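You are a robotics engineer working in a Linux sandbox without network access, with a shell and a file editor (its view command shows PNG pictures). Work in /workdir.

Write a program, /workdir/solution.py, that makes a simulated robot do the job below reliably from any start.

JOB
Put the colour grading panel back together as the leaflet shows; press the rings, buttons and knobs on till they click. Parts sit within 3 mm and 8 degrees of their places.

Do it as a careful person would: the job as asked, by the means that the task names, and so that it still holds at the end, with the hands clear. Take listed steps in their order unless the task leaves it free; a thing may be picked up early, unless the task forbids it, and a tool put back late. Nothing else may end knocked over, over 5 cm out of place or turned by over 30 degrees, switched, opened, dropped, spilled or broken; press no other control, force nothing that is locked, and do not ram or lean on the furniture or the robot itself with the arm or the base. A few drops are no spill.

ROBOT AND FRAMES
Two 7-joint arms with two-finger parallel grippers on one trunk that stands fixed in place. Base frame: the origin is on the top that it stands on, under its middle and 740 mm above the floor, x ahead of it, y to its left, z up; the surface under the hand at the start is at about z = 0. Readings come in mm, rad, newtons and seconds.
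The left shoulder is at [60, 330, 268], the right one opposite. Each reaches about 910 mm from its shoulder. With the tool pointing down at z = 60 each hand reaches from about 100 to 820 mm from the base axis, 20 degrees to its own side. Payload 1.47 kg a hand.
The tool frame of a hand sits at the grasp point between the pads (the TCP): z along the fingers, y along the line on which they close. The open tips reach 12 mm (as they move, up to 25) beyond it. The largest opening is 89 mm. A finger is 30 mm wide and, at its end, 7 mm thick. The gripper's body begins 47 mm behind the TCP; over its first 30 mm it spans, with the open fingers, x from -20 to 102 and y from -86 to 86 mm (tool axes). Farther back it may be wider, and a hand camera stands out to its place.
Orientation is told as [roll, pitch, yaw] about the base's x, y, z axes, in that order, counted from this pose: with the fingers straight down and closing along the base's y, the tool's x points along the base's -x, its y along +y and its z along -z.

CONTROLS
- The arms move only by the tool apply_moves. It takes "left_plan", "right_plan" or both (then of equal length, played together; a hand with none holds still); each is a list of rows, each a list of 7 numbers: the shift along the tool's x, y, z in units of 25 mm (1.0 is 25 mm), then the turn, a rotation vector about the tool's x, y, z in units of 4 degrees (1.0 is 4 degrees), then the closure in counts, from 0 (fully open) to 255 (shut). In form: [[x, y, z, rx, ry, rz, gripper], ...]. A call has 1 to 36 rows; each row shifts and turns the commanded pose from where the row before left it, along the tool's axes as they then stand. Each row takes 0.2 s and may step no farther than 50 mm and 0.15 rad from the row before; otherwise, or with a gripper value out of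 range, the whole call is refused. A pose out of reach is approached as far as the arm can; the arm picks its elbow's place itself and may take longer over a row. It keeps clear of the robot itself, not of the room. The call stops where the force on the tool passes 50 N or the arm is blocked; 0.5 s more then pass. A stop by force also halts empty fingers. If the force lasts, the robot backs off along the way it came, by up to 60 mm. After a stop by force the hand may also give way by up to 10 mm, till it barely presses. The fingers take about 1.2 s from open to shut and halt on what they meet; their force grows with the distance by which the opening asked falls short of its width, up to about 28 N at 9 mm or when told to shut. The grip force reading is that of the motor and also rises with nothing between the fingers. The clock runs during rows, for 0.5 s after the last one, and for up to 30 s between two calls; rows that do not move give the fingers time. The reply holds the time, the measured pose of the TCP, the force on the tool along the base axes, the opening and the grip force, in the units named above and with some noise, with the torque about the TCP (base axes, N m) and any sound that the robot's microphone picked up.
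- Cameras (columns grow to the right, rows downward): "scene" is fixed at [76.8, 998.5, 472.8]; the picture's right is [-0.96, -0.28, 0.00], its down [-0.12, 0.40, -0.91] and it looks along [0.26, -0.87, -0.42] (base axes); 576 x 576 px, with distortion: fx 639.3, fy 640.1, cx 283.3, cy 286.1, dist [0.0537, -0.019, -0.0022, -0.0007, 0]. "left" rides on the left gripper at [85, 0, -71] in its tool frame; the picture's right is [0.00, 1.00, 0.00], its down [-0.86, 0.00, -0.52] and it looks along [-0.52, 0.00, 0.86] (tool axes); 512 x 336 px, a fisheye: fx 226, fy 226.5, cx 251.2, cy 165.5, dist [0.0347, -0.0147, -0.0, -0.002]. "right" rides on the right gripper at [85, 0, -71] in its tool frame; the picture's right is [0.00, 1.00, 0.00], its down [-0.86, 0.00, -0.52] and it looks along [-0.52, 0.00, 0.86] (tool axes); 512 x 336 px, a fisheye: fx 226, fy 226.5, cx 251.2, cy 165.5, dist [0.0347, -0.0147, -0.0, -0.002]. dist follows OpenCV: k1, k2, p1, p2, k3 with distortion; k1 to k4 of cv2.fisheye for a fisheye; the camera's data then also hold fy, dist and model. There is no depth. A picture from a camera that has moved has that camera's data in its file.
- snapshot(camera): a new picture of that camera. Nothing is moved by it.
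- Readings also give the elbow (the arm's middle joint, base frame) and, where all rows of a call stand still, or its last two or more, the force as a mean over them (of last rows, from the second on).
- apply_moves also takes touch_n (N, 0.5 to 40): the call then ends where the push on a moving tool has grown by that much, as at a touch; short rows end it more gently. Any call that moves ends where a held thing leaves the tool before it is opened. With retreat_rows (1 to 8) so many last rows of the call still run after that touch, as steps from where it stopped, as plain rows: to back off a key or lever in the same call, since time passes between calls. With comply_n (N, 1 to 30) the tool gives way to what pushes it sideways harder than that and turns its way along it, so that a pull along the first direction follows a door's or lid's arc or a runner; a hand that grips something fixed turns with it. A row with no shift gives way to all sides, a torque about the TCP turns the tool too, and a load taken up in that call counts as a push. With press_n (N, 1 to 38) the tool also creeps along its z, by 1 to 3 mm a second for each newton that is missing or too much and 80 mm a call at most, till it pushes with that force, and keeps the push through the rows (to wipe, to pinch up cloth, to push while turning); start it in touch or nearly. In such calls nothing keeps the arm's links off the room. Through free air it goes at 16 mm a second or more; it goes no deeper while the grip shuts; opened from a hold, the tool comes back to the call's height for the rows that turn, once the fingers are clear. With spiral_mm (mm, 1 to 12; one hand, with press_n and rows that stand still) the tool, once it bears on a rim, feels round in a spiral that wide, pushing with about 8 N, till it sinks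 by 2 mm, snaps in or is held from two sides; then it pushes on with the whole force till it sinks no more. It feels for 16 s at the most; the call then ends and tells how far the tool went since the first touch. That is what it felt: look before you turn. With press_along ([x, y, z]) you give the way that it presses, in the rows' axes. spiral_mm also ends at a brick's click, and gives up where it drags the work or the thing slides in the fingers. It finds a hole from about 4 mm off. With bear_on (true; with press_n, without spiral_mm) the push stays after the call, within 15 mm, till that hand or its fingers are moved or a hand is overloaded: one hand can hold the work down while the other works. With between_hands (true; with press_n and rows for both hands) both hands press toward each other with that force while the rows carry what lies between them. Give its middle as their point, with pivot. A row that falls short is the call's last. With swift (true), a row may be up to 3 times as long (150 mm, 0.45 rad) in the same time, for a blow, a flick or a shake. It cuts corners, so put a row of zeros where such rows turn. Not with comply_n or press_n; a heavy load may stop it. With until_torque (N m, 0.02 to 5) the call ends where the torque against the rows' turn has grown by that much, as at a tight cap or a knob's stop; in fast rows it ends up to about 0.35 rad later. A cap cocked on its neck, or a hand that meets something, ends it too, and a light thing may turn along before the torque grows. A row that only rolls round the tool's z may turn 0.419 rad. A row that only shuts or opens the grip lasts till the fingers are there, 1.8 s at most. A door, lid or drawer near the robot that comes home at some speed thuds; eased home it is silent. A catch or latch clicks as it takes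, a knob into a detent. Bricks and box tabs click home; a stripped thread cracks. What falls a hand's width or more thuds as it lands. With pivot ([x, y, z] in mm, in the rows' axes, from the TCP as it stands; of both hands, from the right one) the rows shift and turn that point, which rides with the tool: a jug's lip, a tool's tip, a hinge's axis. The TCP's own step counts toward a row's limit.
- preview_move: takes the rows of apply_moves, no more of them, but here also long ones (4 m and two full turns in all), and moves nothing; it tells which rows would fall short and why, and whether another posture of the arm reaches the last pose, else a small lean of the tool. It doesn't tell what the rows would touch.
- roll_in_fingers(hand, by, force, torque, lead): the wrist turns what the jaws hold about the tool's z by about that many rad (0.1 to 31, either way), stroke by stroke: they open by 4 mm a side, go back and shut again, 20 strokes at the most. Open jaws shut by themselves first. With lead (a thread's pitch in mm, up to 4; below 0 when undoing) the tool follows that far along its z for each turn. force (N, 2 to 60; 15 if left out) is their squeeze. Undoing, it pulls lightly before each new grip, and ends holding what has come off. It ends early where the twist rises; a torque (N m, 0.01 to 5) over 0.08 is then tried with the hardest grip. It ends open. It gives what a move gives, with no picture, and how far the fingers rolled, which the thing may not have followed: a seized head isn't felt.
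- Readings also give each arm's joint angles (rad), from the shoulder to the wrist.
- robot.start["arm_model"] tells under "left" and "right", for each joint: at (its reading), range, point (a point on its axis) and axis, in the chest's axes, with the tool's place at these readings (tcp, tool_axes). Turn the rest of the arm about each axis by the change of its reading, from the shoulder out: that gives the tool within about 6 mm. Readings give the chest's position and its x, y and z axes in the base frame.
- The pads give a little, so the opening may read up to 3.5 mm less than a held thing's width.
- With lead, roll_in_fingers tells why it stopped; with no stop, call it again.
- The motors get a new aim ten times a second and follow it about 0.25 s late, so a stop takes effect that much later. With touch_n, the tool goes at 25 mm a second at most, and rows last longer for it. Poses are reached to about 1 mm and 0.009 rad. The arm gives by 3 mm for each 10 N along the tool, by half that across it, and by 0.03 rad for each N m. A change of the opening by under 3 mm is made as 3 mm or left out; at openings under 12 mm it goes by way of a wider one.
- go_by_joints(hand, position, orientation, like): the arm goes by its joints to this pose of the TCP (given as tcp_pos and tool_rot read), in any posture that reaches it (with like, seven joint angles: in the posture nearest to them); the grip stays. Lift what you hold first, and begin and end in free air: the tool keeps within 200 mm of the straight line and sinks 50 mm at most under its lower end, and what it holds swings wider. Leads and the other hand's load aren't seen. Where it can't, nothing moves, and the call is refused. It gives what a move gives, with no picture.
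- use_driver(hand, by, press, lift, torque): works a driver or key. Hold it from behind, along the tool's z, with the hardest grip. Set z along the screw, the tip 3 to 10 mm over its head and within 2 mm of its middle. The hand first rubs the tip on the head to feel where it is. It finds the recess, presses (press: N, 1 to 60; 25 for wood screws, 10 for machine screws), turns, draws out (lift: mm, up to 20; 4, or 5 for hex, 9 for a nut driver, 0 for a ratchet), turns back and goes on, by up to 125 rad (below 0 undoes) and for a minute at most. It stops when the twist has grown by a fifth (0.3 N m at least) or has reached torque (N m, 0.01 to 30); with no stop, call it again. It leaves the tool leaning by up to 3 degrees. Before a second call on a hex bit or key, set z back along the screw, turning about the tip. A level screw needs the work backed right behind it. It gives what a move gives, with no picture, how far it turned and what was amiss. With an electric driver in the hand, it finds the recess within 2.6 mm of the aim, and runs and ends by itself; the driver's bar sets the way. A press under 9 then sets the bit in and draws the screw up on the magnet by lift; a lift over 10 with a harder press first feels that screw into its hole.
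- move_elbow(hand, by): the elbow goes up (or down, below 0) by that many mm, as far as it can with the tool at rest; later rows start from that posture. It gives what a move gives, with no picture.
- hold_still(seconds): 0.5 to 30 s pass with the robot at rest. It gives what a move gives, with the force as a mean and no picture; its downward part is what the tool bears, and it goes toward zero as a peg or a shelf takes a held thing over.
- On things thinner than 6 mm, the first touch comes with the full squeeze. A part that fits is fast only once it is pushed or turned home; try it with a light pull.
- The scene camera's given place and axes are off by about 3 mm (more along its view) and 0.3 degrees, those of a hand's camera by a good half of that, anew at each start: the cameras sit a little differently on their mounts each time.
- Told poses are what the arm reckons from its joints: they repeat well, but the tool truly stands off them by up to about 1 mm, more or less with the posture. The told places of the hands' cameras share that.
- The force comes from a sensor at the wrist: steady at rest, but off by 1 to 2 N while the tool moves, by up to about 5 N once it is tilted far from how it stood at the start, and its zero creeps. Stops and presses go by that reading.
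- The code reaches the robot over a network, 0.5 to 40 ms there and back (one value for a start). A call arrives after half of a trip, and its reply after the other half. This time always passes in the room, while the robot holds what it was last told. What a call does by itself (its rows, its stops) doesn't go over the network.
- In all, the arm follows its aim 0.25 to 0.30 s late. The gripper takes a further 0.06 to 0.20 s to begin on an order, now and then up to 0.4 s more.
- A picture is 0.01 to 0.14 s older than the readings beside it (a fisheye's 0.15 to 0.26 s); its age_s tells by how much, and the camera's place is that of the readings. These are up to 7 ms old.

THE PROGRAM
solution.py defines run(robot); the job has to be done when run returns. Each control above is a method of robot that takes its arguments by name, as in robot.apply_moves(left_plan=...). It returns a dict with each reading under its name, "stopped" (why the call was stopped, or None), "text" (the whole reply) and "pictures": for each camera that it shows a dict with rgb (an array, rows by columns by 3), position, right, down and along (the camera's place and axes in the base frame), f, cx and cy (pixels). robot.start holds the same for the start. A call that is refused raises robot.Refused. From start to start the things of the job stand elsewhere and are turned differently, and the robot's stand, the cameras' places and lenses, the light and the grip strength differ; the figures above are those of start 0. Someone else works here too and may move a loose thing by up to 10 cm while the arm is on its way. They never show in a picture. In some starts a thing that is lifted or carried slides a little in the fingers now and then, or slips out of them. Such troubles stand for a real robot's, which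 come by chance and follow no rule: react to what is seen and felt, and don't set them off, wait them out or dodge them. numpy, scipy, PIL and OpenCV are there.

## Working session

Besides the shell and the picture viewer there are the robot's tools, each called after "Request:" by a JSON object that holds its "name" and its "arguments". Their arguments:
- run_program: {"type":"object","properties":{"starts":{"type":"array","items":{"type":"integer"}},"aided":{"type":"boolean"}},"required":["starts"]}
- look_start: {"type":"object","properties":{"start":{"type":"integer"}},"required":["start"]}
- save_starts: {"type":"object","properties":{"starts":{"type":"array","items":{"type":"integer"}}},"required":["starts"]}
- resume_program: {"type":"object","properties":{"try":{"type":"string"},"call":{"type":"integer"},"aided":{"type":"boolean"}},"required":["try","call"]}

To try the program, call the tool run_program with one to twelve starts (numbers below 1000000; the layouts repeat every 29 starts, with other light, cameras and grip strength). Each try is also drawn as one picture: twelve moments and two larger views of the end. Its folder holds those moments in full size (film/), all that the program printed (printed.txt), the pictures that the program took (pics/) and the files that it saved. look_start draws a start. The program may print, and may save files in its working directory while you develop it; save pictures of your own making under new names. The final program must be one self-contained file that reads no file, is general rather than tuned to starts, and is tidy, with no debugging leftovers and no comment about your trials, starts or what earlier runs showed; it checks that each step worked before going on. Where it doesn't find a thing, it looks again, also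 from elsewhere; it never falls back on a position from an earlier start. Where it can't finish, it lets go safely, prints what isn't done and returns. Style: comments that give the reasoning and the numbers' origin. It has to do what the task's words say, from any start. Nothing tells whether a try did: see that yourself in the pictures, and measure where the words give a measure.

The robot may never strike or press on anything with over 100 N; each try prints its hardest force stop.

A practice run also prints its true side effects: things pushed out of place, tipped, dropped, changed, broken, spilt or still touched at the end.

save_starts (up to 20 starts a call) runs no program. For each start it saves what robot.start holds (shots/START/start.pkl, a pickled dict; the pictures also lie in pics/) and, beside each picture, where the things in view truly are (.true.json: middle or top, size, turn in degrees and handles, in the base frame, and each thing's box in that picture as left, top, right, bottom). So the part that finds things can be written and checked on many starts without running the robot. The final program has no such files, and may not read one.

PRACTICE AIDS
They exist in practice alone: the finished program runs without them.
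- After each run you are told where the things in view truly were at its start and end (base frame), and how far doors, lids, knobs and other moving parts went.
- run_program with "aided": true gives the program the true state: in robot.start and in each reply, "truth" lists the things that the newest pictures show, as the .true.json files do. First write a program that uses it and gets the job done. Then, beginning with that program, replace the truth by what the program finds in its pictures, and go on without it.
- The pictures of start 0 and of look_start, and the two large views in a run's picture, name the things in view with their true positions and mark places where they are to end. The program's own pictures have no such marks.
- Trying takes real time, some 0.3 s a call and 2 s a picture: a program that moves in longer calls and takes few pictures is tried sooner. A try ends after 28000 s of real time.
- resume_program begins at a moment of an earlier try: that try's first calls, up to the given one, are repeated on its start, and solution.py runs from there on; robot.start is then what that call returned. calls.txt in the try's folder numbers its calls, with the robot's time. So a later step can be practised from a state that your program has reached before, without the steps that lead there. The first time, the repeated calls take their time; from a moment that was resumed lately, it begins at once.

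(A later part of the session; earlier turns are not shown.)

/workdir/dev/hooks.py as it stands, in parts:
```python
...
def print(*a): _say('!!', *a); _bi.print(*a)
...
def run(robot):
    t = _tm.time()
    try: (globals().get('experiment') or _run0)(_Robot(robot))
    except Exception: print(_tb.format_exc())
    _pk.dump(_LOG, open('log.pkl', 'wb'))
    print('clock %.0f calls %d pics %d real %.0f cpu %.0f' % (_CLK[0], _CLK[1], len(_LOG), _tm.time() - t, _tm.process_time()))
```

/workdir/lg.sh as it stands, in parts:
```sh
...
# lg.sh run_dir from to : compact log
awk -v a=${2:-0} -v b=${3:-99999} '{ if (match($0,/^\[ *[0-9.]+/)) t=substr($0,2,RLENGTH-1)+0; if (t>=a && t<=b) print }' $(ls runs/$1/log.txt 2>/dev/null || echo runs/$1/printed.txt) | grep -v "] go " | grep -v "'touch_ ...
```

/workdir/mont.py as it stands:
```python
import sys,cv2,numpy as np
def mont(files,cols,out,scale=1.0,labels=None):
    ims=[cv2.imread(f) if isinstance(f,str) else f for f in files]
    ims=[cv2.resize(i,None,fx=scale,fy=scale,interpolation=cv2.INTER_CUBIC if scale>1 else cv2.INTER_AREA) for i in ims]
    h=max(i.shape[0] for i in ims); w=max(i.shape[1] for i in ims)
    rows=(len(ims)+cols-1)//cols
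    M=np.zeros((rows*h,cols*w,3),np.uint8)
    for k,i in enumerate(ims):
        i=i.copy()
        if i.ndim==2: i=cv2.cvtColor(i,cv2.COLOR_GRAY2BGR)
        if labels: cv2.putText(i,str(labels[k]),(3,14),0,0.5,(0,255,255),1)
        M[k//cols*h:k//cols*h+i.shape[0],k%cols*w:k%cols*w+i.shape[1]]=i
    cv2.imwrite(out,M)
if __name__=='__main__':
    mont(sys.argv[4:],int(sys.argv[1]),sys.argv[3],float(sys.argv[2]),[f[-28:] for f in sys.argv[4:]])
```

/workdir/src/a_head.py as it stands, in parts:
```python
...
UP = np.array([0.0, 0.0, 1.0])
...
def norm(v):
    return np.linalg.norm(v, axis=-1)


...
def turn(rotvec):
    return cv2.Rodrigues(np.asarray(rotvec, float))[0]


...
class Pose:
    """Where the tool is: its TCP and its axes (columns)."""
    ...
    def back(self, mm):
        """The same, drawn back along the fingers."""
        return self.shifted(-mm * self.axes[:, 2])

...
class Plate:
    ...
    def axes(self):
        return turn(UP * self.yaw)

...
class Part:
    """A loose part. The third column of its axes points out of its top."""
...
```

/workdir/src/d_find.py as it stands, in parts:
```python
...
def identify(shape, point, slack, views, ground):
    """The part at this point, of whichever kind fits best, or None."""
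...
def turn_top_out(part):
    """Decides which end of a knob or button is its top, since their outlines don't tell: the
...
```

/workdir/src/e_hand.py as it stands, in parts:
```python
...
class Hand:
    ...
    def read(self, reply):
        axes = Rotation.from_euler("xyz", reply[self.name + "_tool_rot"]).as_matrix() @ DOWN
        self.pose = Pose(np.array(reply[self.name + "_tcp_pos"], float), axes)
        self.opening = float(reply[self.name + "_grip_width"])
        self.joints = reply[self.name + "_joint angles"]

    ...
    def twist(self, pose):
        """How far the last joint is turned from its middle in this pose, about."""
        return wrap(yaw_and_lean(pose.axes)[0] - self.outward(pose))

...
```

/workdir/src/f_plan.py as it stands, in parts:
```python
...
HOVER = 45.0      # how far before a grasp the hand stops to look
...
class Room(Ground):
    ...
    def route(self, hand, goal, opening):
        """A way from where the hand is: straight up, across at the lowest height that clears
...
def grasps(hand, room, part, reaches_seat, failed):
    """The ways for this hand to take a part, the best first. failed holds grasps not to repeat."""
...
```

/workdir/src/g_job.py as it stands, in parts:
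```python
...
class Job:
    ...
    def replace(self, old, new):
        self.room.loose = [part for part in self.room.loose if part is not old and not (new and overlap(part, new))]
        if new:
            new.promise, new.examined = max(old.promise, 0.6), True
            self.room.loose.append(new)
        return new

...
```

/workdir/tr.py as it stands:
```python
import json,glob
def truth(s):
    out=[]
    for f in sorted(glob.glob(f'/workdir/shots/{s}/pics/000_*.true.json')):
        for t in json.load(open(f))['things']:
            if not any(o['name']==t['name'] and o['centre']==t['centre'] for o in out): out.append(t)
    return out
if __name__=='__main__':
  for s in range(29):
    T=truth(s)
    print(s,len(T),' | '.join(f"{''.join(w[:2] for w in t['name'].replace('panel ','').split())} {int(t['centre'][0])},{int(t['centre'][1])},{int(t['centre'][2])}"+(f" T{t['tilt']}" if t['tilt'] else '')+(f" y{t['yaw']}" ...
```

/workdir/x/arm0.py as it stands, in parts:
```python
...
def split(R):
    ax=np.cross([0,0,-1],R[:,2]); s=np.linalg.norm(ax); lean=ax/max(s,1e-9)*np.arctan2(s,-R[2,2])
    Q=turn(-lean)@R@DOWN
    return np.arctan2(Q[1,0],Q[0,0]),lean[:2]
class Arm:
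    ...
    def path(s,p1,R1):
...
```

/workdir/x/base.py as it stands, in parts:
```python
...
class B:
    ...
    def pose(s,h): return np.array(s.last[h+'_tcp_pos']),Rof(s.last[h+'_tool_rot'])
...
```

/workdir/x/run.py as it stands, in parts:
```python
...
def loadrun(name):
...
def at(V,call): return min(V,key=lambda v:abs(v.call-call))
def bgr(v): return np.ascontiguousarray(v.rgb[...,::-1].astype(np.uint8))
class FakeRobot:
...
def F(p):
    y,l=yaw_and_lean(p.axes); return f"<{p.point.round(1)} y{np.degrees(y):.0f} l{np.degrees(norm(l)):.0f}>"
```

```bash
cd /workdir && cat >> x/run.py <<'E'
import re
def loose_from(name,n=0):
    f=f'/workdir/runs/{name}/log.txt'; f=f if os.path.exists(f) else f.replace('log.txt','printed.txt')
    l=[l for l in open(f) if 'loose:' in l][n]; out=[]
    for c,k,m,t,sh,pr in re.findall(r'<(\w+) (\w+) \[(.*?)\] T(\d+) sh(\S+) ld\S+ pr([-\d.]+)>',l):
        p=Part(k,c,np.array(m.split(),float),turn([np.radians(int(t)),0,0])); p.share=float(sh); p.promise=float(pr); out.append(p)
    return out
E
python3 - <<'E'
exec(open('/workdir/x/run.py').read())
for name,mid in (('011_start8',[235,-344,6]),('011_start8',[179,-154,11]),('011_start2',[184,-427,11]),('011_start18',[184,-333,6])):
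    print(name,mid,[(p.kind,p.middle.round().tolist(),p.promise) for p in loose_from(name) if norm(p.middle-mid)<110])
V,room=loadrun('011_start8'); hand=Hand(FakeRobot(),'right')
v=at(V,283); hand.aim=hand.pose=Pose(v.tcp,v.tool); hand.joints=[0]*6+[-hand.twist(hand.pose)]
part=Part('button','red',np.array([235,-344,6.]),turn(UP*np.radians(-88))@turn([np.pi,0,0])); room.loose=[part]
G=list(itertools.islice(grasps(hand,room,part,True,[]),40)); print(len(G),F(hand.pose))
for g in G[:4]: print('  ',F(g.pose),g.width,g.opening,room.route(hand,g.pose.back(HOVER),g.opening) is not None)
E
```

```text
011_start8 [235, -344, 6] [('knob', [204.0, -282.0, 19.0], 1.04), ('button', [235.0, -344.0, 6.0], 0.92)]
011_start8 [179, -154, 11] [('button', [234.0, -196.0, 16.0], 1.05), ('button', [236.0, -158.0, 16.0], 0.92), ('button', [179.0, -153.0, 11.0], 0.32), ('knob', [185.0, -210.0, 13.0], 0.26)]
011_start2 [184, -427, 11] [('knob', [231.0, -356.0, 19.0], 1.21), ('knob', [184.0, -428.0, 10.0], 0.35), ('knob', [201.0, -431.0, 10.0], 0.18)]
011_start18 [184, -333, 6] [('knob', [271.0, -351.0, 8.0], 1.22), ('button', [220.0, -274.0, 16.0], 1.04), ('button', [186.0, -330.0, 10.0], 0.39)]
26 <[ 242.5 -341.4  107.7] y-43 l14>
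   <[ 235.1 -347.7   30.9] y92 l20> 19.0 32.0 True
   <[ 234.4 -344.    31.2] y-178 l10> 19.0 32.0 True
   <[ 235.3 -351.2   30.2] y92 l28> 19.0 32.0 True
   <[ 235.1 -347.7   30.9] y92 l20> 19.0 26.0 True
```

```bash
cd /workdir && python3 - <<'E'
exec(open('/workdir/x/run.py').read())
V,room=loadrun('011_start8'); hand=Hand(FakeRobot(),'right')
v=at(V,283); hand.aim=hand.pose=Pose(v.tcp,v.tool); hand.joints=[0]*6+[-hand.twist(hand.pose)]
part=identify('small',np.array([235,-344,6.]),9,[v,at(V,280)],room); turn_top_out(part); print(part.axes.round(2),part.middle)
L=loose_from('011_start8'); print([(p.kind,p.middle.round().tolist(),p.promise) for p in L if norm(p.middle-part.middle)<200])
for loose in ([],[p for p in L if norm(p.middle-part.middle)>10]):
    room.loose=[part]+loose
    G=list(itertools.islice(grasps(hand,room,part,True,[]),40)); print(len(G),F(hand.pose))
    for g in G[:4]: print('  ',F(g.pose),g.width,g.opening,room.route(hand,g.pose.back(HOVER),g.opening) is not None)
mont([bgr(at(V,c)) for c in (274,283,372,381)],2,'v/a.png',1.3,[274,283,372,381])
E
```

```text
[[-0.03  1.   -0.  ]
 [ 1.    0.03  0.  ]
 [-0.   -0.   -1.  ]] [ 234.98956581 -344.24508095    6.        ]
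[('knob', [366.0, -277.0, 19.0], 1.13), ('button', [234.0, -196.0, 16.0], 1.05), ('knob', [204.0, -282.0, 19.0], 1.04), ('button', [235.0, -344.0, 6.0], 0.92), ('button', [236.0, -158.0, 16.0], 0.92), ('button', [179.0, -153.0, 11.0], 0.32), ('knob', [185.0, -210.0, 13.0], 0.26)]
26 <[ 242.5 -341.4  107.7] y-43 l14>
   <[ 235.1 -348.    30.9] y91 l20> 19.0 32.0 True
   <[ 234.4 -344.3   31.2] y-179 l10> 19.0 32.0 True
   <[ 235.2 -351.4   30.2] y91 l28> 19.0 32.0 True
   <[ 235.1 -348.    30.9] y91 l20> 19.0 26.0 True
26 <[ 242.5 -341.4  107.7] y-43 l14>
   <[ 235.1 -348.    30.9] y91 l20> 19.0 32.0 True
   <[ 234.4 -344.3   31.2] y-179 l10> 19.0 32.0 True
   <[ 235.2 -351.4   30.2] y91 l28> 19.0 32.0 True
   <[ 235.1 -348.    30.9] y91 l20> 19.0 26.0 True
```

View /workdir/v/a.png

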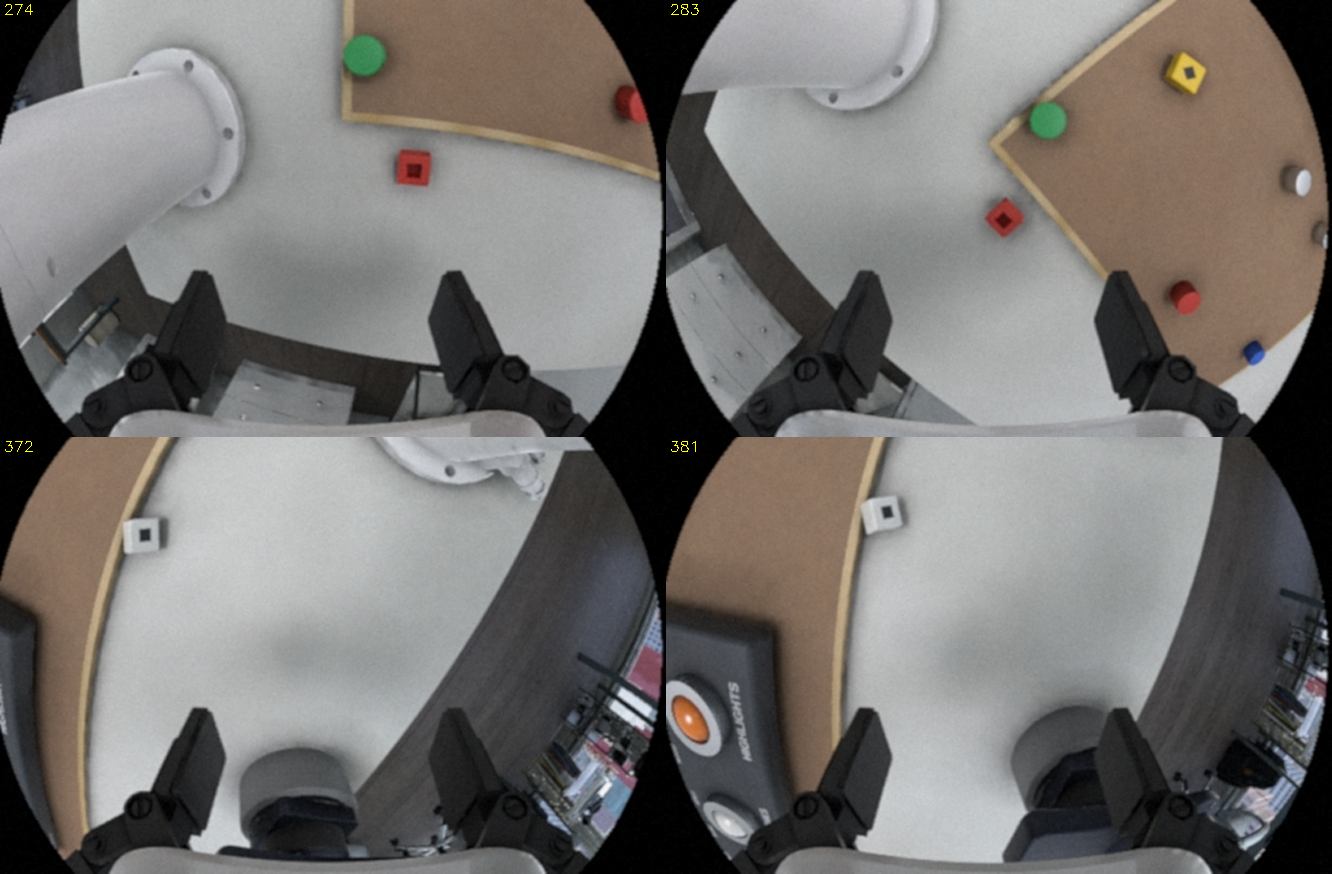

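```bash
cd /workdir && ls && wc -l src/* dev/* && cat build.sh && cat src/a_head.py
```

```text
__pycache__
build.sh
dev
ed.py
lg.sh
mont.py
pics
runs
shots
solution.py
src
start0
tr.py
v
x
   257 src/a_head.py
   365 src/b_view.py
   313 src/c_fit.py
   187 src/d_find.py
   174 src/e_hand.py
   264 src/f_plan.py
   448 src/g_job.py
    89 dev/hooks.py
     7 dev/x1.py
  2104 total
#!/bin/bash
cd /workdir; cat src/[a-z]_*.py > solution.py
if [ "$1" = dev ]; then cat dev/hooks.py >> solution.py; shift; for f in "$@"; do cat $f >> solution.py; done; fi
python3 -m py_compile solution.py && wc -l solution.py
"""Puts the colour grading panel together: balls, rings, buttons, knobs, in the leaflet's order.

Lengths are in mm, angles in rad, forces in N; places are in the base frame unless said otherwise.
"""
import contextlib
import functools
import heapq
import itertools
from dataclasses import dataclass, field

import cv2
import numpy as np
from numpy.lib.stride_tricks import sliding_window_view
from scipy.optimize import least_squares
from scipy.spatial.transform import Rotation

# ---------------------------------------------------------------- the things of the job
# Sizes were measured on the things themselves, by touch and by triangulation.
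MAT_TOP = 10.3
MAT_HALF = np.array([170.0, 420.0])
PANEL_TOP = MAT_TOP + 34.0
PANEL_HALF = np.array([175.0, 100.0])

# Half width, half height of each kind of part.
SIZE = {"ball": (22.0, 22.0), "ring": (29.0, 6.5), "button": (9.5, 6.0), "knob": (10.0, 8.5)}
RING_BORE = 19.3
# The height of a part's middle when it is home. Before the click it rests 1.5 mm higher.
SEATED = {"ball": 42.0, "ring": 50.8, "button": 50.6, "knob": 52.8}
# Radius and top of what takes it: the collar round a well, a square stem, a shaft.
POSTS = {"ring": (25.5, 50.3), "button": (5.7, 51.0), "knob": (3.0, 55.0)}
# How far the finger tips reach past its middle: far enough to hold it, and still clear of the panel.
GRIP_DEPTH = {"ball": 4.5, "ring": 2.5, "button": 2.5, "knob": 3.0}

# The leaflet's steps 2 to 5, in its order: the kit's parts of each kind, and their seats (u, v) in
# the panel's frame. u runs the way the labels read, v from the wells toward the knobs.
KIT = {"ball": ["teal", "white", "orange"],
       "ring": ["silver"] * 3,
       "button": ["white", "yellow", "red", "green", "white"],
       "knob": ["silver", "silver", "red", "green", "blue", "silver"]}
SEATS = {"ball": [(114.0 * i, -46.0) for i in (-1, 0, 1)],
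         "ring": [(114.0 * i, -46.0) for i in (-1, 0, 1)],
         "button": [(56.0 * i, 22.0) for i in range(-2, 3)],
         "knob": [(56.0 * i - 140, 72.0) for i in range(6)]}
HUES = {"red": 0, "orange": 22, "yellow": 49, "green": 138, "teal": 182, "blue": 224}     # degrees

# The printed labels are flat and sharp, so they are the panel's landmarks:
# middle of the ink (u, v), half length, half height.
LABELS = np.array([
    [-139.9, 53.2, 20.0, 2.6], [-84.3, 53.2, 20.0, 2.6], [-28.4, 53.2, 7.7, 2.6],
    [27.9, 53.2, 13.0, 2.6], [83.4, 53.0, 9.8, 2.6], [139.7, 53.4, 8.3, 2.6],
    [-111.7, 5.2, 10.5, 2.6], [-56.6, 5.2, 11.0, 2.6], [-0.9, 5.2, 10.0, 2.6],
    [55.7, 5.2, 10.5, 2.6], [111.6, 5.3, 10.5, 2.6],
    [-113.9, -84.6, 27.0, 3.7], [-0.4, -84.6, 27.0, 3.7], [114.3, -84.6, 32.0, 3.7]])

BASES = {"left": np.array([60.0, 330.0]), "right": np.array([60.0, -330.0])}
UP = np.array([0.0, 0.0, 1.0])
DOWN = np.diag([-1.0, 1.0, -1.0])      # the tool's axes at roll = pitch = yaw = 0


# ---------------------------------------------------------------- geometry
def norm(v):
    return np.linalg.norm(v, axis=-1)


def unit(v):
    return v / np.maximum(norm(v), 1e-9)[..., None]


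def wrap(angle):
    return (angle + np.pi) % (2 * np.pi) - np.pi


def heading(v):
    return np.arctan2(v[1], v[0])


def level(angle):
    """The horizontal unit vector of this heading."""
    return np.array([np.cos(angle), np.sin(angle), 0.0])


def turn(rotvec):
    return cv2.Rodrigues(np.asarray(rotvec, float))[0]


def rotvec(axes):
    return Rotation.from_matrix(axes).as_rotvec()


def swing(a, b):
    """The rotation vector of the shortest turn that takes the unit vector a to b."""
    axis = np.cross(a, b)
    return unit(axis) * np.arctan2(norm(axis), a @ b)


def at_height(xy, z):
    xy = np.asarray(xy, float)[..., :2]
    return np.concatenate([xy, np.broadcast_to(z, xy.shape[:-1])[..., None]], -1)


def corners(low, high):
    return np.array(list(itertools.product(*zip(low, high))), float)


def beyond(excess):
    """The signed distance to a box, from how far a point exceeds it along each of its axes."""
    return norm(np.maximum(excess, 0)) + np.minimum(excess.max(-1), 0)


@dataclass
class Pose:
    """Where the tool is: its TCP and its axes (columns)."""
    point: np.ndarray
    axes: np.ndarray

    def shifted(self, by):
        return Pose(self.point + by, self.axes)

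    def back(self, mm):
        """The same, drawn back along the fingers."""
        return self.shifted(-mm * self.axes[:, 2])

    def place(self, local):
        return self.point + local @ self.axes.T

    def holds(self, part):
        """This part, in the tool's frame."""
        return part.moved((part.middle - self.point) @ self.axes, self.axes.T @ part.axes)

    def carries(self, held):
        """A part given in the tool's frame, in the base frame."""
        return held.moved(self.place(held.middle), self.axes @ held.axes)


def attitude(yaw, lean=np.zeros(3)):
    """The tool's axes when turned by yaw and then leant by a level rotation vector.
    At yaw 0 the camera is on the tool's side toward -x."""
    return turn(lean) @ turn(UP * yaw) @ DOWN


def yaw_and_lean(axes):
    lean = swing(-UP, axes[:, 2])
    return heading(-(turn(-lean) @ axes)[:, 0]), lean


@dataclass
class Plate:
    """A level rectangle: the mat or the panel."""
    middle: np.ndarray
    yaw: float
    half: np.ndarray
    top: float

    def axes(self):
        return turn(UP * self.yaw)

    def place(self, uv, above=0.0):
        return at_height(self.middle + np.asarray(uv) @ self.axes()[:2, :2].T, self.top + above)

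    def local(self, points):
        return (points[..., :2] - self.middle) @ self.axes()[:2, :2]

    def outside(self, points):
        """How far outside the outline these points lie (below 0: inside)."""
        return beyond(np.abs(self.local(points)) - self.half)

    def distance(self, points):
        return beyond(np.stack([self.outside(points), points[..., 2] - self.top], -1))


@dataclass(eq=False)
class Part:
    """A loose part. The third column of its axes points out of its top."""
    kind: str
    colour: str
    middle: np.ndarray
    axes: np.ndarray
    score: float = 0.0        # how well its edges fit the pictures
    share: float = 0.0        # the same, as a share of what perfect edges would give
    lead: float = 0.0         # by how much it beats the best of the quite different poses
    views: list = field(default_factory=list)
    promise: float = 0.0      # how much it looked like a part in the survey
    examined: bool = False    # it has been seen from close by

    def tilt(self):
        return np.arccos(np.clip(self.axes[2, 2], -1, 1))

    def moved(self, middle, axes):
        return Part(self.kind, self.colour, middle, axes)

    def distance(self, points):
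        """How far these points are from the part (below 0: inside)."""
        wide, high = SIZE[self.kind]
        q = np.abs((points - self.middle) @ self.axes)
        if self.kind == "ball":
            return norm(q) - wide
        across = q[..., :2] if self.kind == "button" else norm(q[..., :2])[..., None]
        return beyond(np.concatenate([across - wide, q[..., 2:] - high], -1))


def reach_along(kind, axes, direction):
    """How far a part with these axes reaches from its middle in this direction."""
    wide, high = SIZE[kind]
    x, y, z = np.moveaxis(np.abs(direction @ axes), -1, 0)
    if kind == "ball":
        return wide + 0 * z
    return high * z + wide * (x + y if kind == "button" else np.hypot(x, y))


def hull_points(part):
    wide, high = SIZE[part.kind]
    if part.kind == "button":
        points = corners([-wide, -wide, -high], [wide, wide, high])
    else:
        rim = np.array([level(a) for a in np.arange(16) * np.pi / 8]) * wide
        rows = [(np.cos(a), np.sin(a)) for a in np.linspace(-1.3, 1.3, 5)] if part.kind == "ball" else [(1, -1), (1, 1)]
        points = np.vstack([rim * r + UP * high * z for r, z in rows])
    return part.middle + points @ part.axes.T


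# ---------------------------------------------------------------- the gripper's shape
def tip_reach(opening):
    """How far the finger tips reach beyond the TCP: they swing on 55 mm links (12 to 25 mm)."""
    return np.sqrt(55.0 ** 2 - (opening / 2 - 9) ** 2) - 29.8


def finger_boxes(opening):
    """Boxes (low, high) in tool axes round the pad, its backing and the links of both fingers."""
    tip, y = tip_reach(opening), opening / 2
    one = [([-15, y, tip - 42], [15, y + 7, tip]),
           ([-9, y + 7, tip - 42], [9, y + 13, tip - 6]),
           ([-13, y - 2, tip - 56], [13, y + 22, tip - 38]),
           ([-13, min(y, 20), -95], [13, y + 42, tip - 52])]
    return one + [([a[0], -b[1], a[2]], [b[0], -a[1], b[2]]) for a, b in one]


def box_points(low, high, spacing):
    counts = np.ceil(np.subtract(high, low) / spacing).astype(int) + 1
    return np.array(list(itertools.product(*(np.linspace(*side) for side in zip(low, high, counts)))))


CAMERA = np.array([85.0, 0.0, -71.0])
WRIST = 270.0      # from the TCP back to the wrist's joints
# The gripper's body, the boxes of the camera and the cable on it, and the arm up to the wrist.
BODY = np.vstack([box_points([-20, -55, -77], [21, 55, -47], 30), box_points([75, -22, -95], [108, 22, -64], 22),
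                  box_points([30, -15, -125], [75, 15, -80], 45), box_points([-62, -25, -117], [-45, 25, -80], 25),
                  [level(a) * (41 if z > -150 else 55) + UP * z
                   for a in np.arange(12) * np.pi / 6 for z in (-77, -120, -170, -220, -WRIST)]])


@functools.lru_cache(maxsize=None)
def gripper_points(opening):
    """Points all over the gripper, in tool axes; close together where the fingers come near things."""
    return np.vstack([BODY] + [box_points(low, high, spacing) for (low, high), spacing
                               in zip(finger_boxes(opening), [(5, 7, 11), (9, 7, 12), 26, 45] * 2)])
```

```bash
cd /workdir && cat src/e_hand.py src/f_plan.py
```

```text
# ---------------------------------------------------------------- moving a hand
OPEN = 89.0


class Trouble(Exception):
    """A step didn't work out; the job looks again and tries anew."""


class Missing(Trouble):
    """A part isn't where it should be; it was last seen at place."""

    def __init__(self, part, place, how):
        super().__init__(f"the {part.colour} {part.kind} {how}")
        self.place = place


def clicks(reply):
    return any(sound in reply["text"].partition("heard:")[2] for sound in ("snap", "click"))


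class Hand:
    def __init__(self, robot, name):
        self.robot, self.name, self.base = robot, name, BASES[name]
        self.side = np.sign(self.base[1])
        self.camera = Camera()
        self.closure = 0
        self.held = None       # the part between the fingers, in the tool's frame
        self.parked = False
        self.read(robot.start)
        # Rows count from the commanded pose, which is never told, so it is tracked here.
        self.aim = self.pose

    def read(self, reply):
        axes = Rotation.from_euler("xyz", reply[self.name + "_tool_rot"]).as_matrix() @ DOWN
        self.pose = Pose(np.array(reply[self.name + "_tcp_pos"], float), axes)
        self.opening = float(reply[self.name + "_grip_width"])
        self.joints = reply[self.name + "_joint angles"]

    def radius(self, point):
        return norm(point[..., :2] - self.base)

    def outward(self, pose):
        """The yaw at which the camera is on the side away from the arm's base."""
        return heading(pose.back(WRIST).point[:2] - self.base) + np.pi

    def twist(self, pose):
        """How far the last joint is turned from its middle in this pose, about."""
        return wrap(yaw_and_lean(pose.axes)[0] - self.outward(pose))

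    def strain(self, pose):
        """A cost for poses near the arm's limits, None beyond them. The wrist comes no nearer to
        the base's axis than 205 mm and no farther from the shoulder than 725; the last joint
        turns 3.05 rad either way. The robot's preview has the last word."""
        wrist = pose.back(WRIST).point
        near, far, twist = self.radius(wrist), norm(wrist - at_height(self.base, 268.0)), abs(self.twist(pose))
        if near < 200 or far > 705 or twist > 2.6:
            return None
        return max(230 - near, 0) / 15 + max(far - 660, 0) / 30 + 2 * max(twist - 1.7, 0)

    def turning(self, pose):
        """How far the last joint has to turn to get to this pose."""
        return abs(self.twist(pose) - self.side * self.joints[6])

    def sweep(self, start, end):
        """Poses from start to end. The last joint turns the way that keeps it off its ends, and
        the wrist goes round the arm's base instead of across it."""
        (yaw0, lean0), (yaw1, lean1) = yaw_and_lean(start.axes), yaw_and_lean(end.axes)
        felt = self.outward(start) + self.side * self.joints[6]
        yaw0 = felt + wrap(yaw0 - felt)
        yaw1 = self.outward(start) + wrap(self.outward(end) - self.outward(start)) + self.twist(end)
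        near0, near1 = (self.radius(pose.back(WRIST).point) for pose in (start, end))
        count = int(max(norm(end.point - start.point) / 42, (abs(yaw1 - yaw0) + norm(lean1 - lean0)) / 0.145)) + 1
        poses = []
        for t in np.arange(1, count + 1) / count:
            pose = Pose(start.point + (end.point - start.point) * t,
                        attitude(yaw0 + (yaw1 - yaw0) * t, lean0 + (lean1 - lean0) * t))
            spoke = pose.back(WRIST).point[:2] - self.base
            lack = min(235, near0 + (near1 - near0) * t) - norm(spoke)
            poses.append(pose.shifted(at_height(unit(spoke) * max(lack, 0), 0.0)))
        return poses

    def rows(self, poses, stride):
        """Rows through these poses, none longer than stride mm (None: one row to each pose)."""
        rows, last = [], self.aim
        for pose in poses:
            shift, spin = pose.point - last.point, rotvec(last.axes.T @ pose.axes)
            count = int(max(norm(shift) / stride, norm(spin) / 0.149)) + 1 if stride else 1
            for i in range(count):
                step = shift @ last.axes @ turn(spin * i / count)
                rows.append([*map(float, np.r_[step / 25, np.degrees(spin) / 4] / count), self.closure])
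            last = pose
        return rows

    def still(self, count=1):
        return [[0.0] * 6 + [self.closure]] * count

    def can_follow(self, poses):
        thinned = poses[::-(len(poses) // 36 + 1)][::-1]
        try:
            reply = self.robot.preview_move(**{self.name + "_plan": self.rows(thinned, None)})
        except self.robot.Refused:
            return False
        return "short" not in reply["text"]

    def play(self, rows, **options):
        """One call. Unless told otherwise, the commanded pose is then taken to be the measured one."""
        self.parked = False
        reply = self.robot.apply_moves(**{self.name + "_plan": rows}, **options)
        self.read(reply)
        if self.held and "left the tool" in str(reply["stopped"]):
            # Empty fingers need 1.2 s to shut.
            self.read(self.robot.apply_moves(**{self.name + "_plan": self.still(6)}))
        self.aim = self.pose
        if self.held and self.opening < 4:
            part, self.held = self.held, None
            raise Missing(part, self.pose.point, "has slipped out of the fingers")
        return reply

    def arrive(self, goal):
        """Readings scatter by 0.3 mm round the commanded pose: the mean of both is the best guess."""
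        miss, spin = self.pose.point - goal.point, rotvec(goal.axes.T @ self.pose.axes)
        if norm(miss) < 1.2 and norm(spin) < 0.015:
            self.aim = Pose(goal.point + miss / 2, goal.axes @ turn(spin / 2))
        return norm(miss) < 4 and norm(spin) < 0.05

    def move(self, poses, exact=True):
        """Through free air. The still row at the end lets the arm and the camera catch up."""
        rows = self.rows(poses, 45) + self.still()
        for first in range(0, len(rows), 36):
            stopped = self.play(rows[first:first + 36])["stopped"]
            if stopped and not self.held and "left the tool" in stopped:
                # Empty fingers have only come off what they touched.
                return self.move(poses[np.argmin([norm(p.point - self.pose.point) for p in poses]):], exact)
            if stopped:
                raise Trouble(f"the {self.name} hand was stopped: {stopped}")
        if not self.arrive(poses[-1]) and exact:
            raise Trouble(f"the {self.name} hand fell short of its goal")

    def feel(self, goal, newtons=4.5, stride=4.0):
        """Creeps to the goal; True if it touched something on the way. The force reading is off by
        up to 2 N while the tool moves, so a touch counts from twice that."""
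        stride = max(stride, norm(goal.point - self.aim.point) / 35)
        if self.play(self.rows([goal], stride), touch_n=newtons)["stopped"]:
            return True
        self.arrive(goal)
        return False

    def work_in(self, newtons):
        """Feels round in a spiral for the way in and pushes the held part down; True if it clicked."""
        return clicks(self.play(self.still(2), press_n=newtons, spiral_mm=4))

    def press(self, newtons):
        """Pushes down until this force is reached; True if something clicked. Arm and fingers give
        by 0.3 to 0.6 mm a newton and a stop comes 0.25 s late, so at 1 mm a row the force
        overshoots by 4 N at the most. The last row takes the load off at once."""
        rows = [[0.0, 0.0, mm / 25, 0.0, 0.0, 0.0, self.closure] for mm in [1] * int(0.6 * newtons + 6) + [-8]]
        return clicks(self.play(rows, touch_n=newtons, retreat_rows=1))

    def want_opening(self, mm):
        """The fingers go there with the next move. A count closes them by 0.352 mm."""
        if not self.held:
            self.closure = int(np.clip(round((89.3 - mm) / 0.352), 0, 255))

    def set_opening(self, mm):
        aim = self.aim
        self.want_opening(mm)
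        self.play(self.still())
        self.arrive(aim)

    def look(self):
        picture = self.robot.snapshot(camera=self.name)["pictures"][self.name]
        return View(picture, self.pose.point, self.pose.axes, self.opening, self.camera)


# ---------------------------------------------------------------- planning
HOVER = 45.0      # how far before a grasp the hand stops to look
# The tool can pitch 62 degrees with its camera on the high side before its cable box meets the
# mat, and 25 the other way before the camera does.
PITCHES = np.radians([-25.0, 62.0])


@dataclass
class Seat:
    kind: str
    colour: str
    uv: tuple
    filled: bool = False

    def part(self, panel):
        """The part as it sits here, clicked home."""
        return Part(self.kind, self.colour, at_height(panel.place(self.uv), SEATED[self.kind]), panel.axes())


class Room(Ground):
    """The ground and all that stands on it."""

    def __init__(self, mat, panel, leaflet, seats):
        super().__init__(mat, panel, leaflet)
        self.seats = seats
        self.loose = []        # parts, and spots that may be parts
        self.stands = []       # where the balls' low brass stands are, or may be

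    def seated(self):
        return [seat.part(self.panel) for seat in self.seats if seat.filled]

    def cover(self, on_panel):
        return super().cover(on_panel) + [hull_points(part) for part in self.seated() if on_panel]

    def legible(self, pose):
        """How many labels the hand's camera sees from this pose: those between the fingers and the
        picture's top edge that no seated part hides."""
        outline = box_points([-1, -1], [1, 1], (0.4, 2)) * (LABELS[:, None, 2:] + 2.5)
        points = self.panel.place(LABELS[:, None, :2] + outline)
        x, y, _ = np.moveaxis((points - pose.point) @ pose.axes, -1, 0)
        clear = (x > 10) & (x < 105) & (np.abs(y) < 120)
        rays = pose.place(CAMERA) - points
        for part, height in itertools.product(self.seated(), (6, 12, 17)):
            clear &= part.distance(points + rays * height / rays[..., 2:]) > 0.5
        return clear.all(1).sum()

    def posts(self):
        """Upright cylinders (place, radius, top): the arms' feet, the trunk, and the bare seats."""
        posts = [(base, *shape) for base in BASES.values() for shape in ((65, 16), (54, 330))]
        posts += [(np.zeros(2), 54, 600), (np.array([55.0, 0]), 42, 115)]
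        posts += [(point[:2], 17, MAT_TOP + 5) for point in self.stands]
        return posts + [(self.panel.place(seat.uv)[:2], *POSTS[seat.kind]) for seat in self.seats if seat.kind in POSTS]

    def clearance(self, points, without=None):
        """The least distance from these points to anything, less how far its place may be off."""
        gaps = [points[:, 2], self.mat.distance(points), self.panel.distance(points) - 1,
                -self.leaflet.inside(points) - 3]
        low, high = points.min(0) - 60, points.max(0) + 60
        for place, radius, top in self.posts():
            if (low[:2] - radius < place).all() and (place < high[:2] + radius).all() and low[2] < top:
                gaps.append(beyond(np.stack([norm(points[:, :2] - place) - radius, points[:, 2] - top], -1)) - 1)
        gaps += [part.distance(points) - 2 for part in self.loose + self.seated()
                 if part is not without and (low < part.middle).all() and (part.middle < high).all()]
        return np.min(gaps)

    def route(self, hand, goal, opening):
        """A way from where the hand is: straight up, across at the lowest height that clears
        everything by 15 mm, and straight down. None if there is no such way."""
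        shape = np.vstack([gripper_points(round(w)) for w in (opening, hand.opening)]
                          + ([hull_points(hand.held)] if hand.held else []))
        start = hand.aim
        across = hand.sweep(start, goal)
        if len(across) == 1 and norm((goal.point - start.point)[:2]) < 5:
            return across
        for floor in range(70, 270, 15):
            ends = [pose.shifted(UP * max(floor - pose.place(shape)[:, 2].min(), 0)) for pose in (start, goal)]
            across = hand.sweep(*ends)
            # Where an end itself is tight, as beside an arm's base, rising doesn't help.
            wanted = min([15] + [self.clearance(pose.shifted(UP * 60).place(shape)) - 4 for pose in ends])
            if all(self.clearance(pose.place(shape)) > wanted for pose in [ends[0]] + across):
                return ([ends[0]] if ends[0].point[2] > start.point[2] else []) + across + (
                    [goal] if ends[1].point[2] > goal.point[2] else [])
        return None


def cheapest(options, surcharge):
    """Yields the options, given as (cost, item), by rising cost. surcharge(item) adds to a cost, or
    rules the item out with None; it is slow, so it is asked only for those that come up."""
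    heap = [(cost, i, False) for i, (cost, _) in enumerate(options)]
    heapq.heapify(heap)
    while heap:
        cost, i, final = heapq.heappop(heap)
        if final:
            yield options[i][1]
        elif (extra := surcharge(options[i][1])) is not None:
            heapq.heappush(heap, (cost + extra, i, True))


def tightness(gap):
    """The cost of passing this close to something."""
    return None if gap < 0.5 else 9 * np.exp(-gap / 1.5)


def viewpoints(hand, room, target, offset, height):
    """Poses from which the camera sees the target from about offset beside straight above it."""
    outward = at_height(unit(target[:2] - hand.base), 0.0)
    yaw_now = yaw_and_lean(hand.aim.axes)[0]
    options = []
    for shift, turned, lean in itertools.product((0, -40, 25, 50, 80, 120, 160), range(12), (0, 0.25)):
        axes = attitude(yaw_now + turned * np.pi / 6, np.cross(UP, outward) * lean)
        pose = Pose(at_height(target + offset + outward * shift - axes @ CAMERA, height + 50 * lean), axes)
        # The camera sees from straight down to 52 degrees toward the fingers, which stand in
        # the way at the sides from 28 degrees on.
        x, y, z = (target - pose.place(CAMERA)) @ axes
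        ahead, aside = np.degrees(np.arctan2([-x, abs(y)], z))
        strain = hand.strain(pose)
        if strain is not None and -1 < ahead < 50 and aside < (42 if ahead < 22 else 10):
            options.append((strain + abs(shift) / 25 + 0.7 * hand.turning(pose) + 2 * lean, pose))
    return cheapest(options, lambda pose: tightness(room.clearance(pose.place(gripper_points(OPEN))) - 6))


@dataclass
class Grasp:
    pose: Pose
    width: float       # of the part, between the pads
    opening: float     # of the fingers on the way in
    direct: bool       # the part then sits in the fingers as it has to for its seat


def pinches(part, hand):
    """The ways to pinch a part: the closing direction, the width, and where the pads bear (points
    from the part's middle, all in the base frame)."""
    wide, high = SIZE[part.kind]
    x, y, z = part.axes.T
    spread = np.array(list(itertools.product(np.linspace(-0.8, 0.8, 5), repeat=2)))
    found = []
    if part.kind == "button":
        faces = [(x, wide, y * wide, z * high), (y, wide, x * wide, z * high), (z, high, x * wide, y * wide)]
    else:
        faces = [(z, high, x * wide * 0.8, y * wide * 0.8)] if part.kind == "knob" else []
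        # A round part is borne along a line, a ball at a point; the pad has to reach 2.5 mm past them.
        first = unit(np.cross(z, UP)) if abs(z[2]) < 0.999 else level(yaw_and_lean(hand.aim.axes)[0] + np.pi / 2)
        for angle in np.arange(12) * np.pi / 12:
            across = turn(z * angle) @ first
            faces.append((across, wide, np.cross(z, across) * 3, z * (3 if part.kind == "ball" else high)))
    for across, half, one, other in faces:
        if abs(across[2]) < 0.55:
            found += [(across * sign, 2 * half, spread @ [one, other]) for sign in (1, -1)]
    return found


def setting_down(held):
    """How to pitch the tool to set a held part down as near upright as may be. Returns the pitch,
    the angle by which the part then has to tip over by itself, and how many more grasps it needs
    before it stands upright."""
    top = held.axes[:, 2]
    if held.kind == "ball":
        return 0.0, 0.0, 0
    if abs(top[1]) > 0.7:
        # Held by its top and bottom, it stays on its side; a button has to come down on a face.
        side = held.axes[:, 0]
        return (wrap(4 * np.arctan2(side[0], -side[2])) / 4 * (held.kind == "button")).clip(*PITCHES), 0.0, 1
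    upright = np.arctan2(top[0], -top[2])
    # Upright, a knob or a button falls back from up to 50 degrees; on its side, a button from 32.
    for wanted, most, more in ((upright, 0.62, 0), (wrap(upright - np.pi / 2), 0.42, 1), (wrap(upright + np.pi / 2), 0.42, 1)):
        pitch = np.clip(wanted, *PITCHES)
        if abs(wanted - pitch) < most:
            return pitch, abs(wanted - pitch), more
    return 0.0, 0.0, 3


def pitched(yaw, pitch):
    return attitude(yaw) @ turn([0, pitch, 0])


def lowest(points, axes):
    """How far below the TCP the lowest of these points (tool frame) is."""
    return -(points @ axes[2]).min()


def grasps(hand, room, part, reaches_seat, failed):
    """The ways for this hand to take a part, the best first. failed holds grasps not to repeat."""
    options = []
    standing = part.tilt() < 0.02
    for across, width, bearing in pinches(part, hand):
        down = unit(-UP + across * across[2])
        for pitch in np.radians([0, -10, 10, -20, 20, -28, 30, 45]):
            along = turn(across * pitch) @ down
            axes = np.column_stack([np.cross(across, along), across, along])
            centred = Pose(part.middle - along * tip_reach(width), axes)
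            strain = hand.strain(centred)
            if strain is None:
                continue
            held = centred.holds(part)
            down_pitch, tipping, more = setting_down(held)
            down_axes = pitched(0, down_pitch)
            cost = (strain + 0.5 * hand.turning(centred) + 3 * np.arccos(min(-along[2], 1))
                    + 6 * sum(np.trace(axes.T @ grasp.pose.axes) > 2.9 for grasp in failed))
            on_pad = bearing @ axes
            # depth: how far the tips reach past the part's middle. shift: of that middle, across the pads.
            for depth, shift in itertools.product((-2.0, 0.5, GRIP_DEPTH[part.kind], 5.0, 7.0), (0, -5, 5, -9, 9)):
                share = np.mean((np.abs(on_pad[:, 0] + shift) < 14) & (on_pad[:, 2] < depth - 0.5))
                if share < (0.99 if part.kind == "ball" else 0.4):
                    continue
                direct = (reaches_seat and depth == GRIP_DEPTH[part.kind] and abs(shift) < 6
                          and (part.kind == "ball" or (standing and pitch == 0)))
                price = cost + 3 * (1 - share) + abs(shift) / 9
                if not direct:
                    # The fall that is left when the pads' corners are down at the mat.
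                    fall = lowest(np.array([[x - shift, 0, depth] for x in (-15, 15)]), down_axes) + 1.5
                    fall -= reach_along(part.kind, held.axes, down_axes[2])
                    price += 12 * (1 + more) + 5 * tipping + 0.7 * max(fall, 0) + abs(down_pitch)
                pose = centred.shifted(along * depth - axes[:, 0] * shift)
                options += [(price + extra, Grasp(pose, width, width + gap, direct)) for gap, extra in ((13, 0), (7, 2))]

    def surcharge(grasp):
        # The tips swing forward as they close.
        shape = np.vstack([gripper_points(round(w)) for w in (grasp.opening, grasp.width)])
        return tightness(min(room.clearance(grasp.pose.place(shape), part),
                             room.clearance(grasp.pose.back(HOVER).place(shape), part)))

    return cheapest(options, surcharge)


def free_spots(hand, room, taker, goal):
    """Poses in which the hand sets what it holds down on the mat, with room all round and within easy
    reach of taker, on the way to goal. The best come first."""
    pitch = setting_down(hand.held)[0]
    shape = np.vstack([gripper_points(round(hand.opening + gap)) for gap in (0, 14)])
    size = SIZE[hand.held.kind][0]
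    options = []
    for uv in box_points(size + 25 - MAT_HALF, MAT_HALF - size - 25, 22):
        spot = room.mat.place(uv)
        free = min([room.panel.outside(spot)] + [norm((p.middle - spot)[:2]) - SIZE[p.kind][0] for p in room.loose]
                   + [norm((point - spot)[:2]) - 5 for point in room.stands]) - size
        if free < 22 or not all(240 < h.radius(spot) < 640 for h in (hand, taker)):
            continue
        cost = max(55 - free, 0) / 8 + (norm(spot - hand.pose.point) + norm(spot - goal)) / 300
        for yaw in np.arange(12) * np.pi / 6:
            axes = pitched(yaw, pitch)
            height = max(lowest(hull_points(hand.held), axes), lowest(shape, axes) + 1.5)
            pose = Pose(at_height(spot - axes @ hand.held.middle, MAT_TOP + height), axes)
            strain = hand.strain(pose)
            if strain is not None:
                options.append((cost + strain + 0.7 * hand.turning(pose), pose))
    return cheapest(options, lambda pose: tightness(room.clearance(pose.shifted(UP * 6).place(shape))))


def seatings(hand, room, seat):
    """Poses in which the held part is home on its seat, the best first: those with the camera over
    the panel's labels."""
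    goal = seat.part(room.panel)
    middle = hand.held.middle if hand.held else UP * 20
    yaw_now = yaw_and_lean(hand.aim.axes)[0]
    yaws = room.panel.yaw + np.arange(4) * np.pi / 2 if seat.kind == "button" else yaw_now + np.arange(18) * np.pi / 9
    options = []
    for axes in map(attitude, yaws):
        pose = Pose(goal.middle - axes @ middle, axes)
        strain = hand.strain(pose)
        if strain is not None:
            options.append((strain + 0.5 * hand.turning(pose) + 12 / (1 + room.legible(pose.shifted(UP * 28))), pose))
    return cheapest(options, lambda pose: tightness(-room.leaflet.inside(pose.place(BODY)).max() - 6))
```

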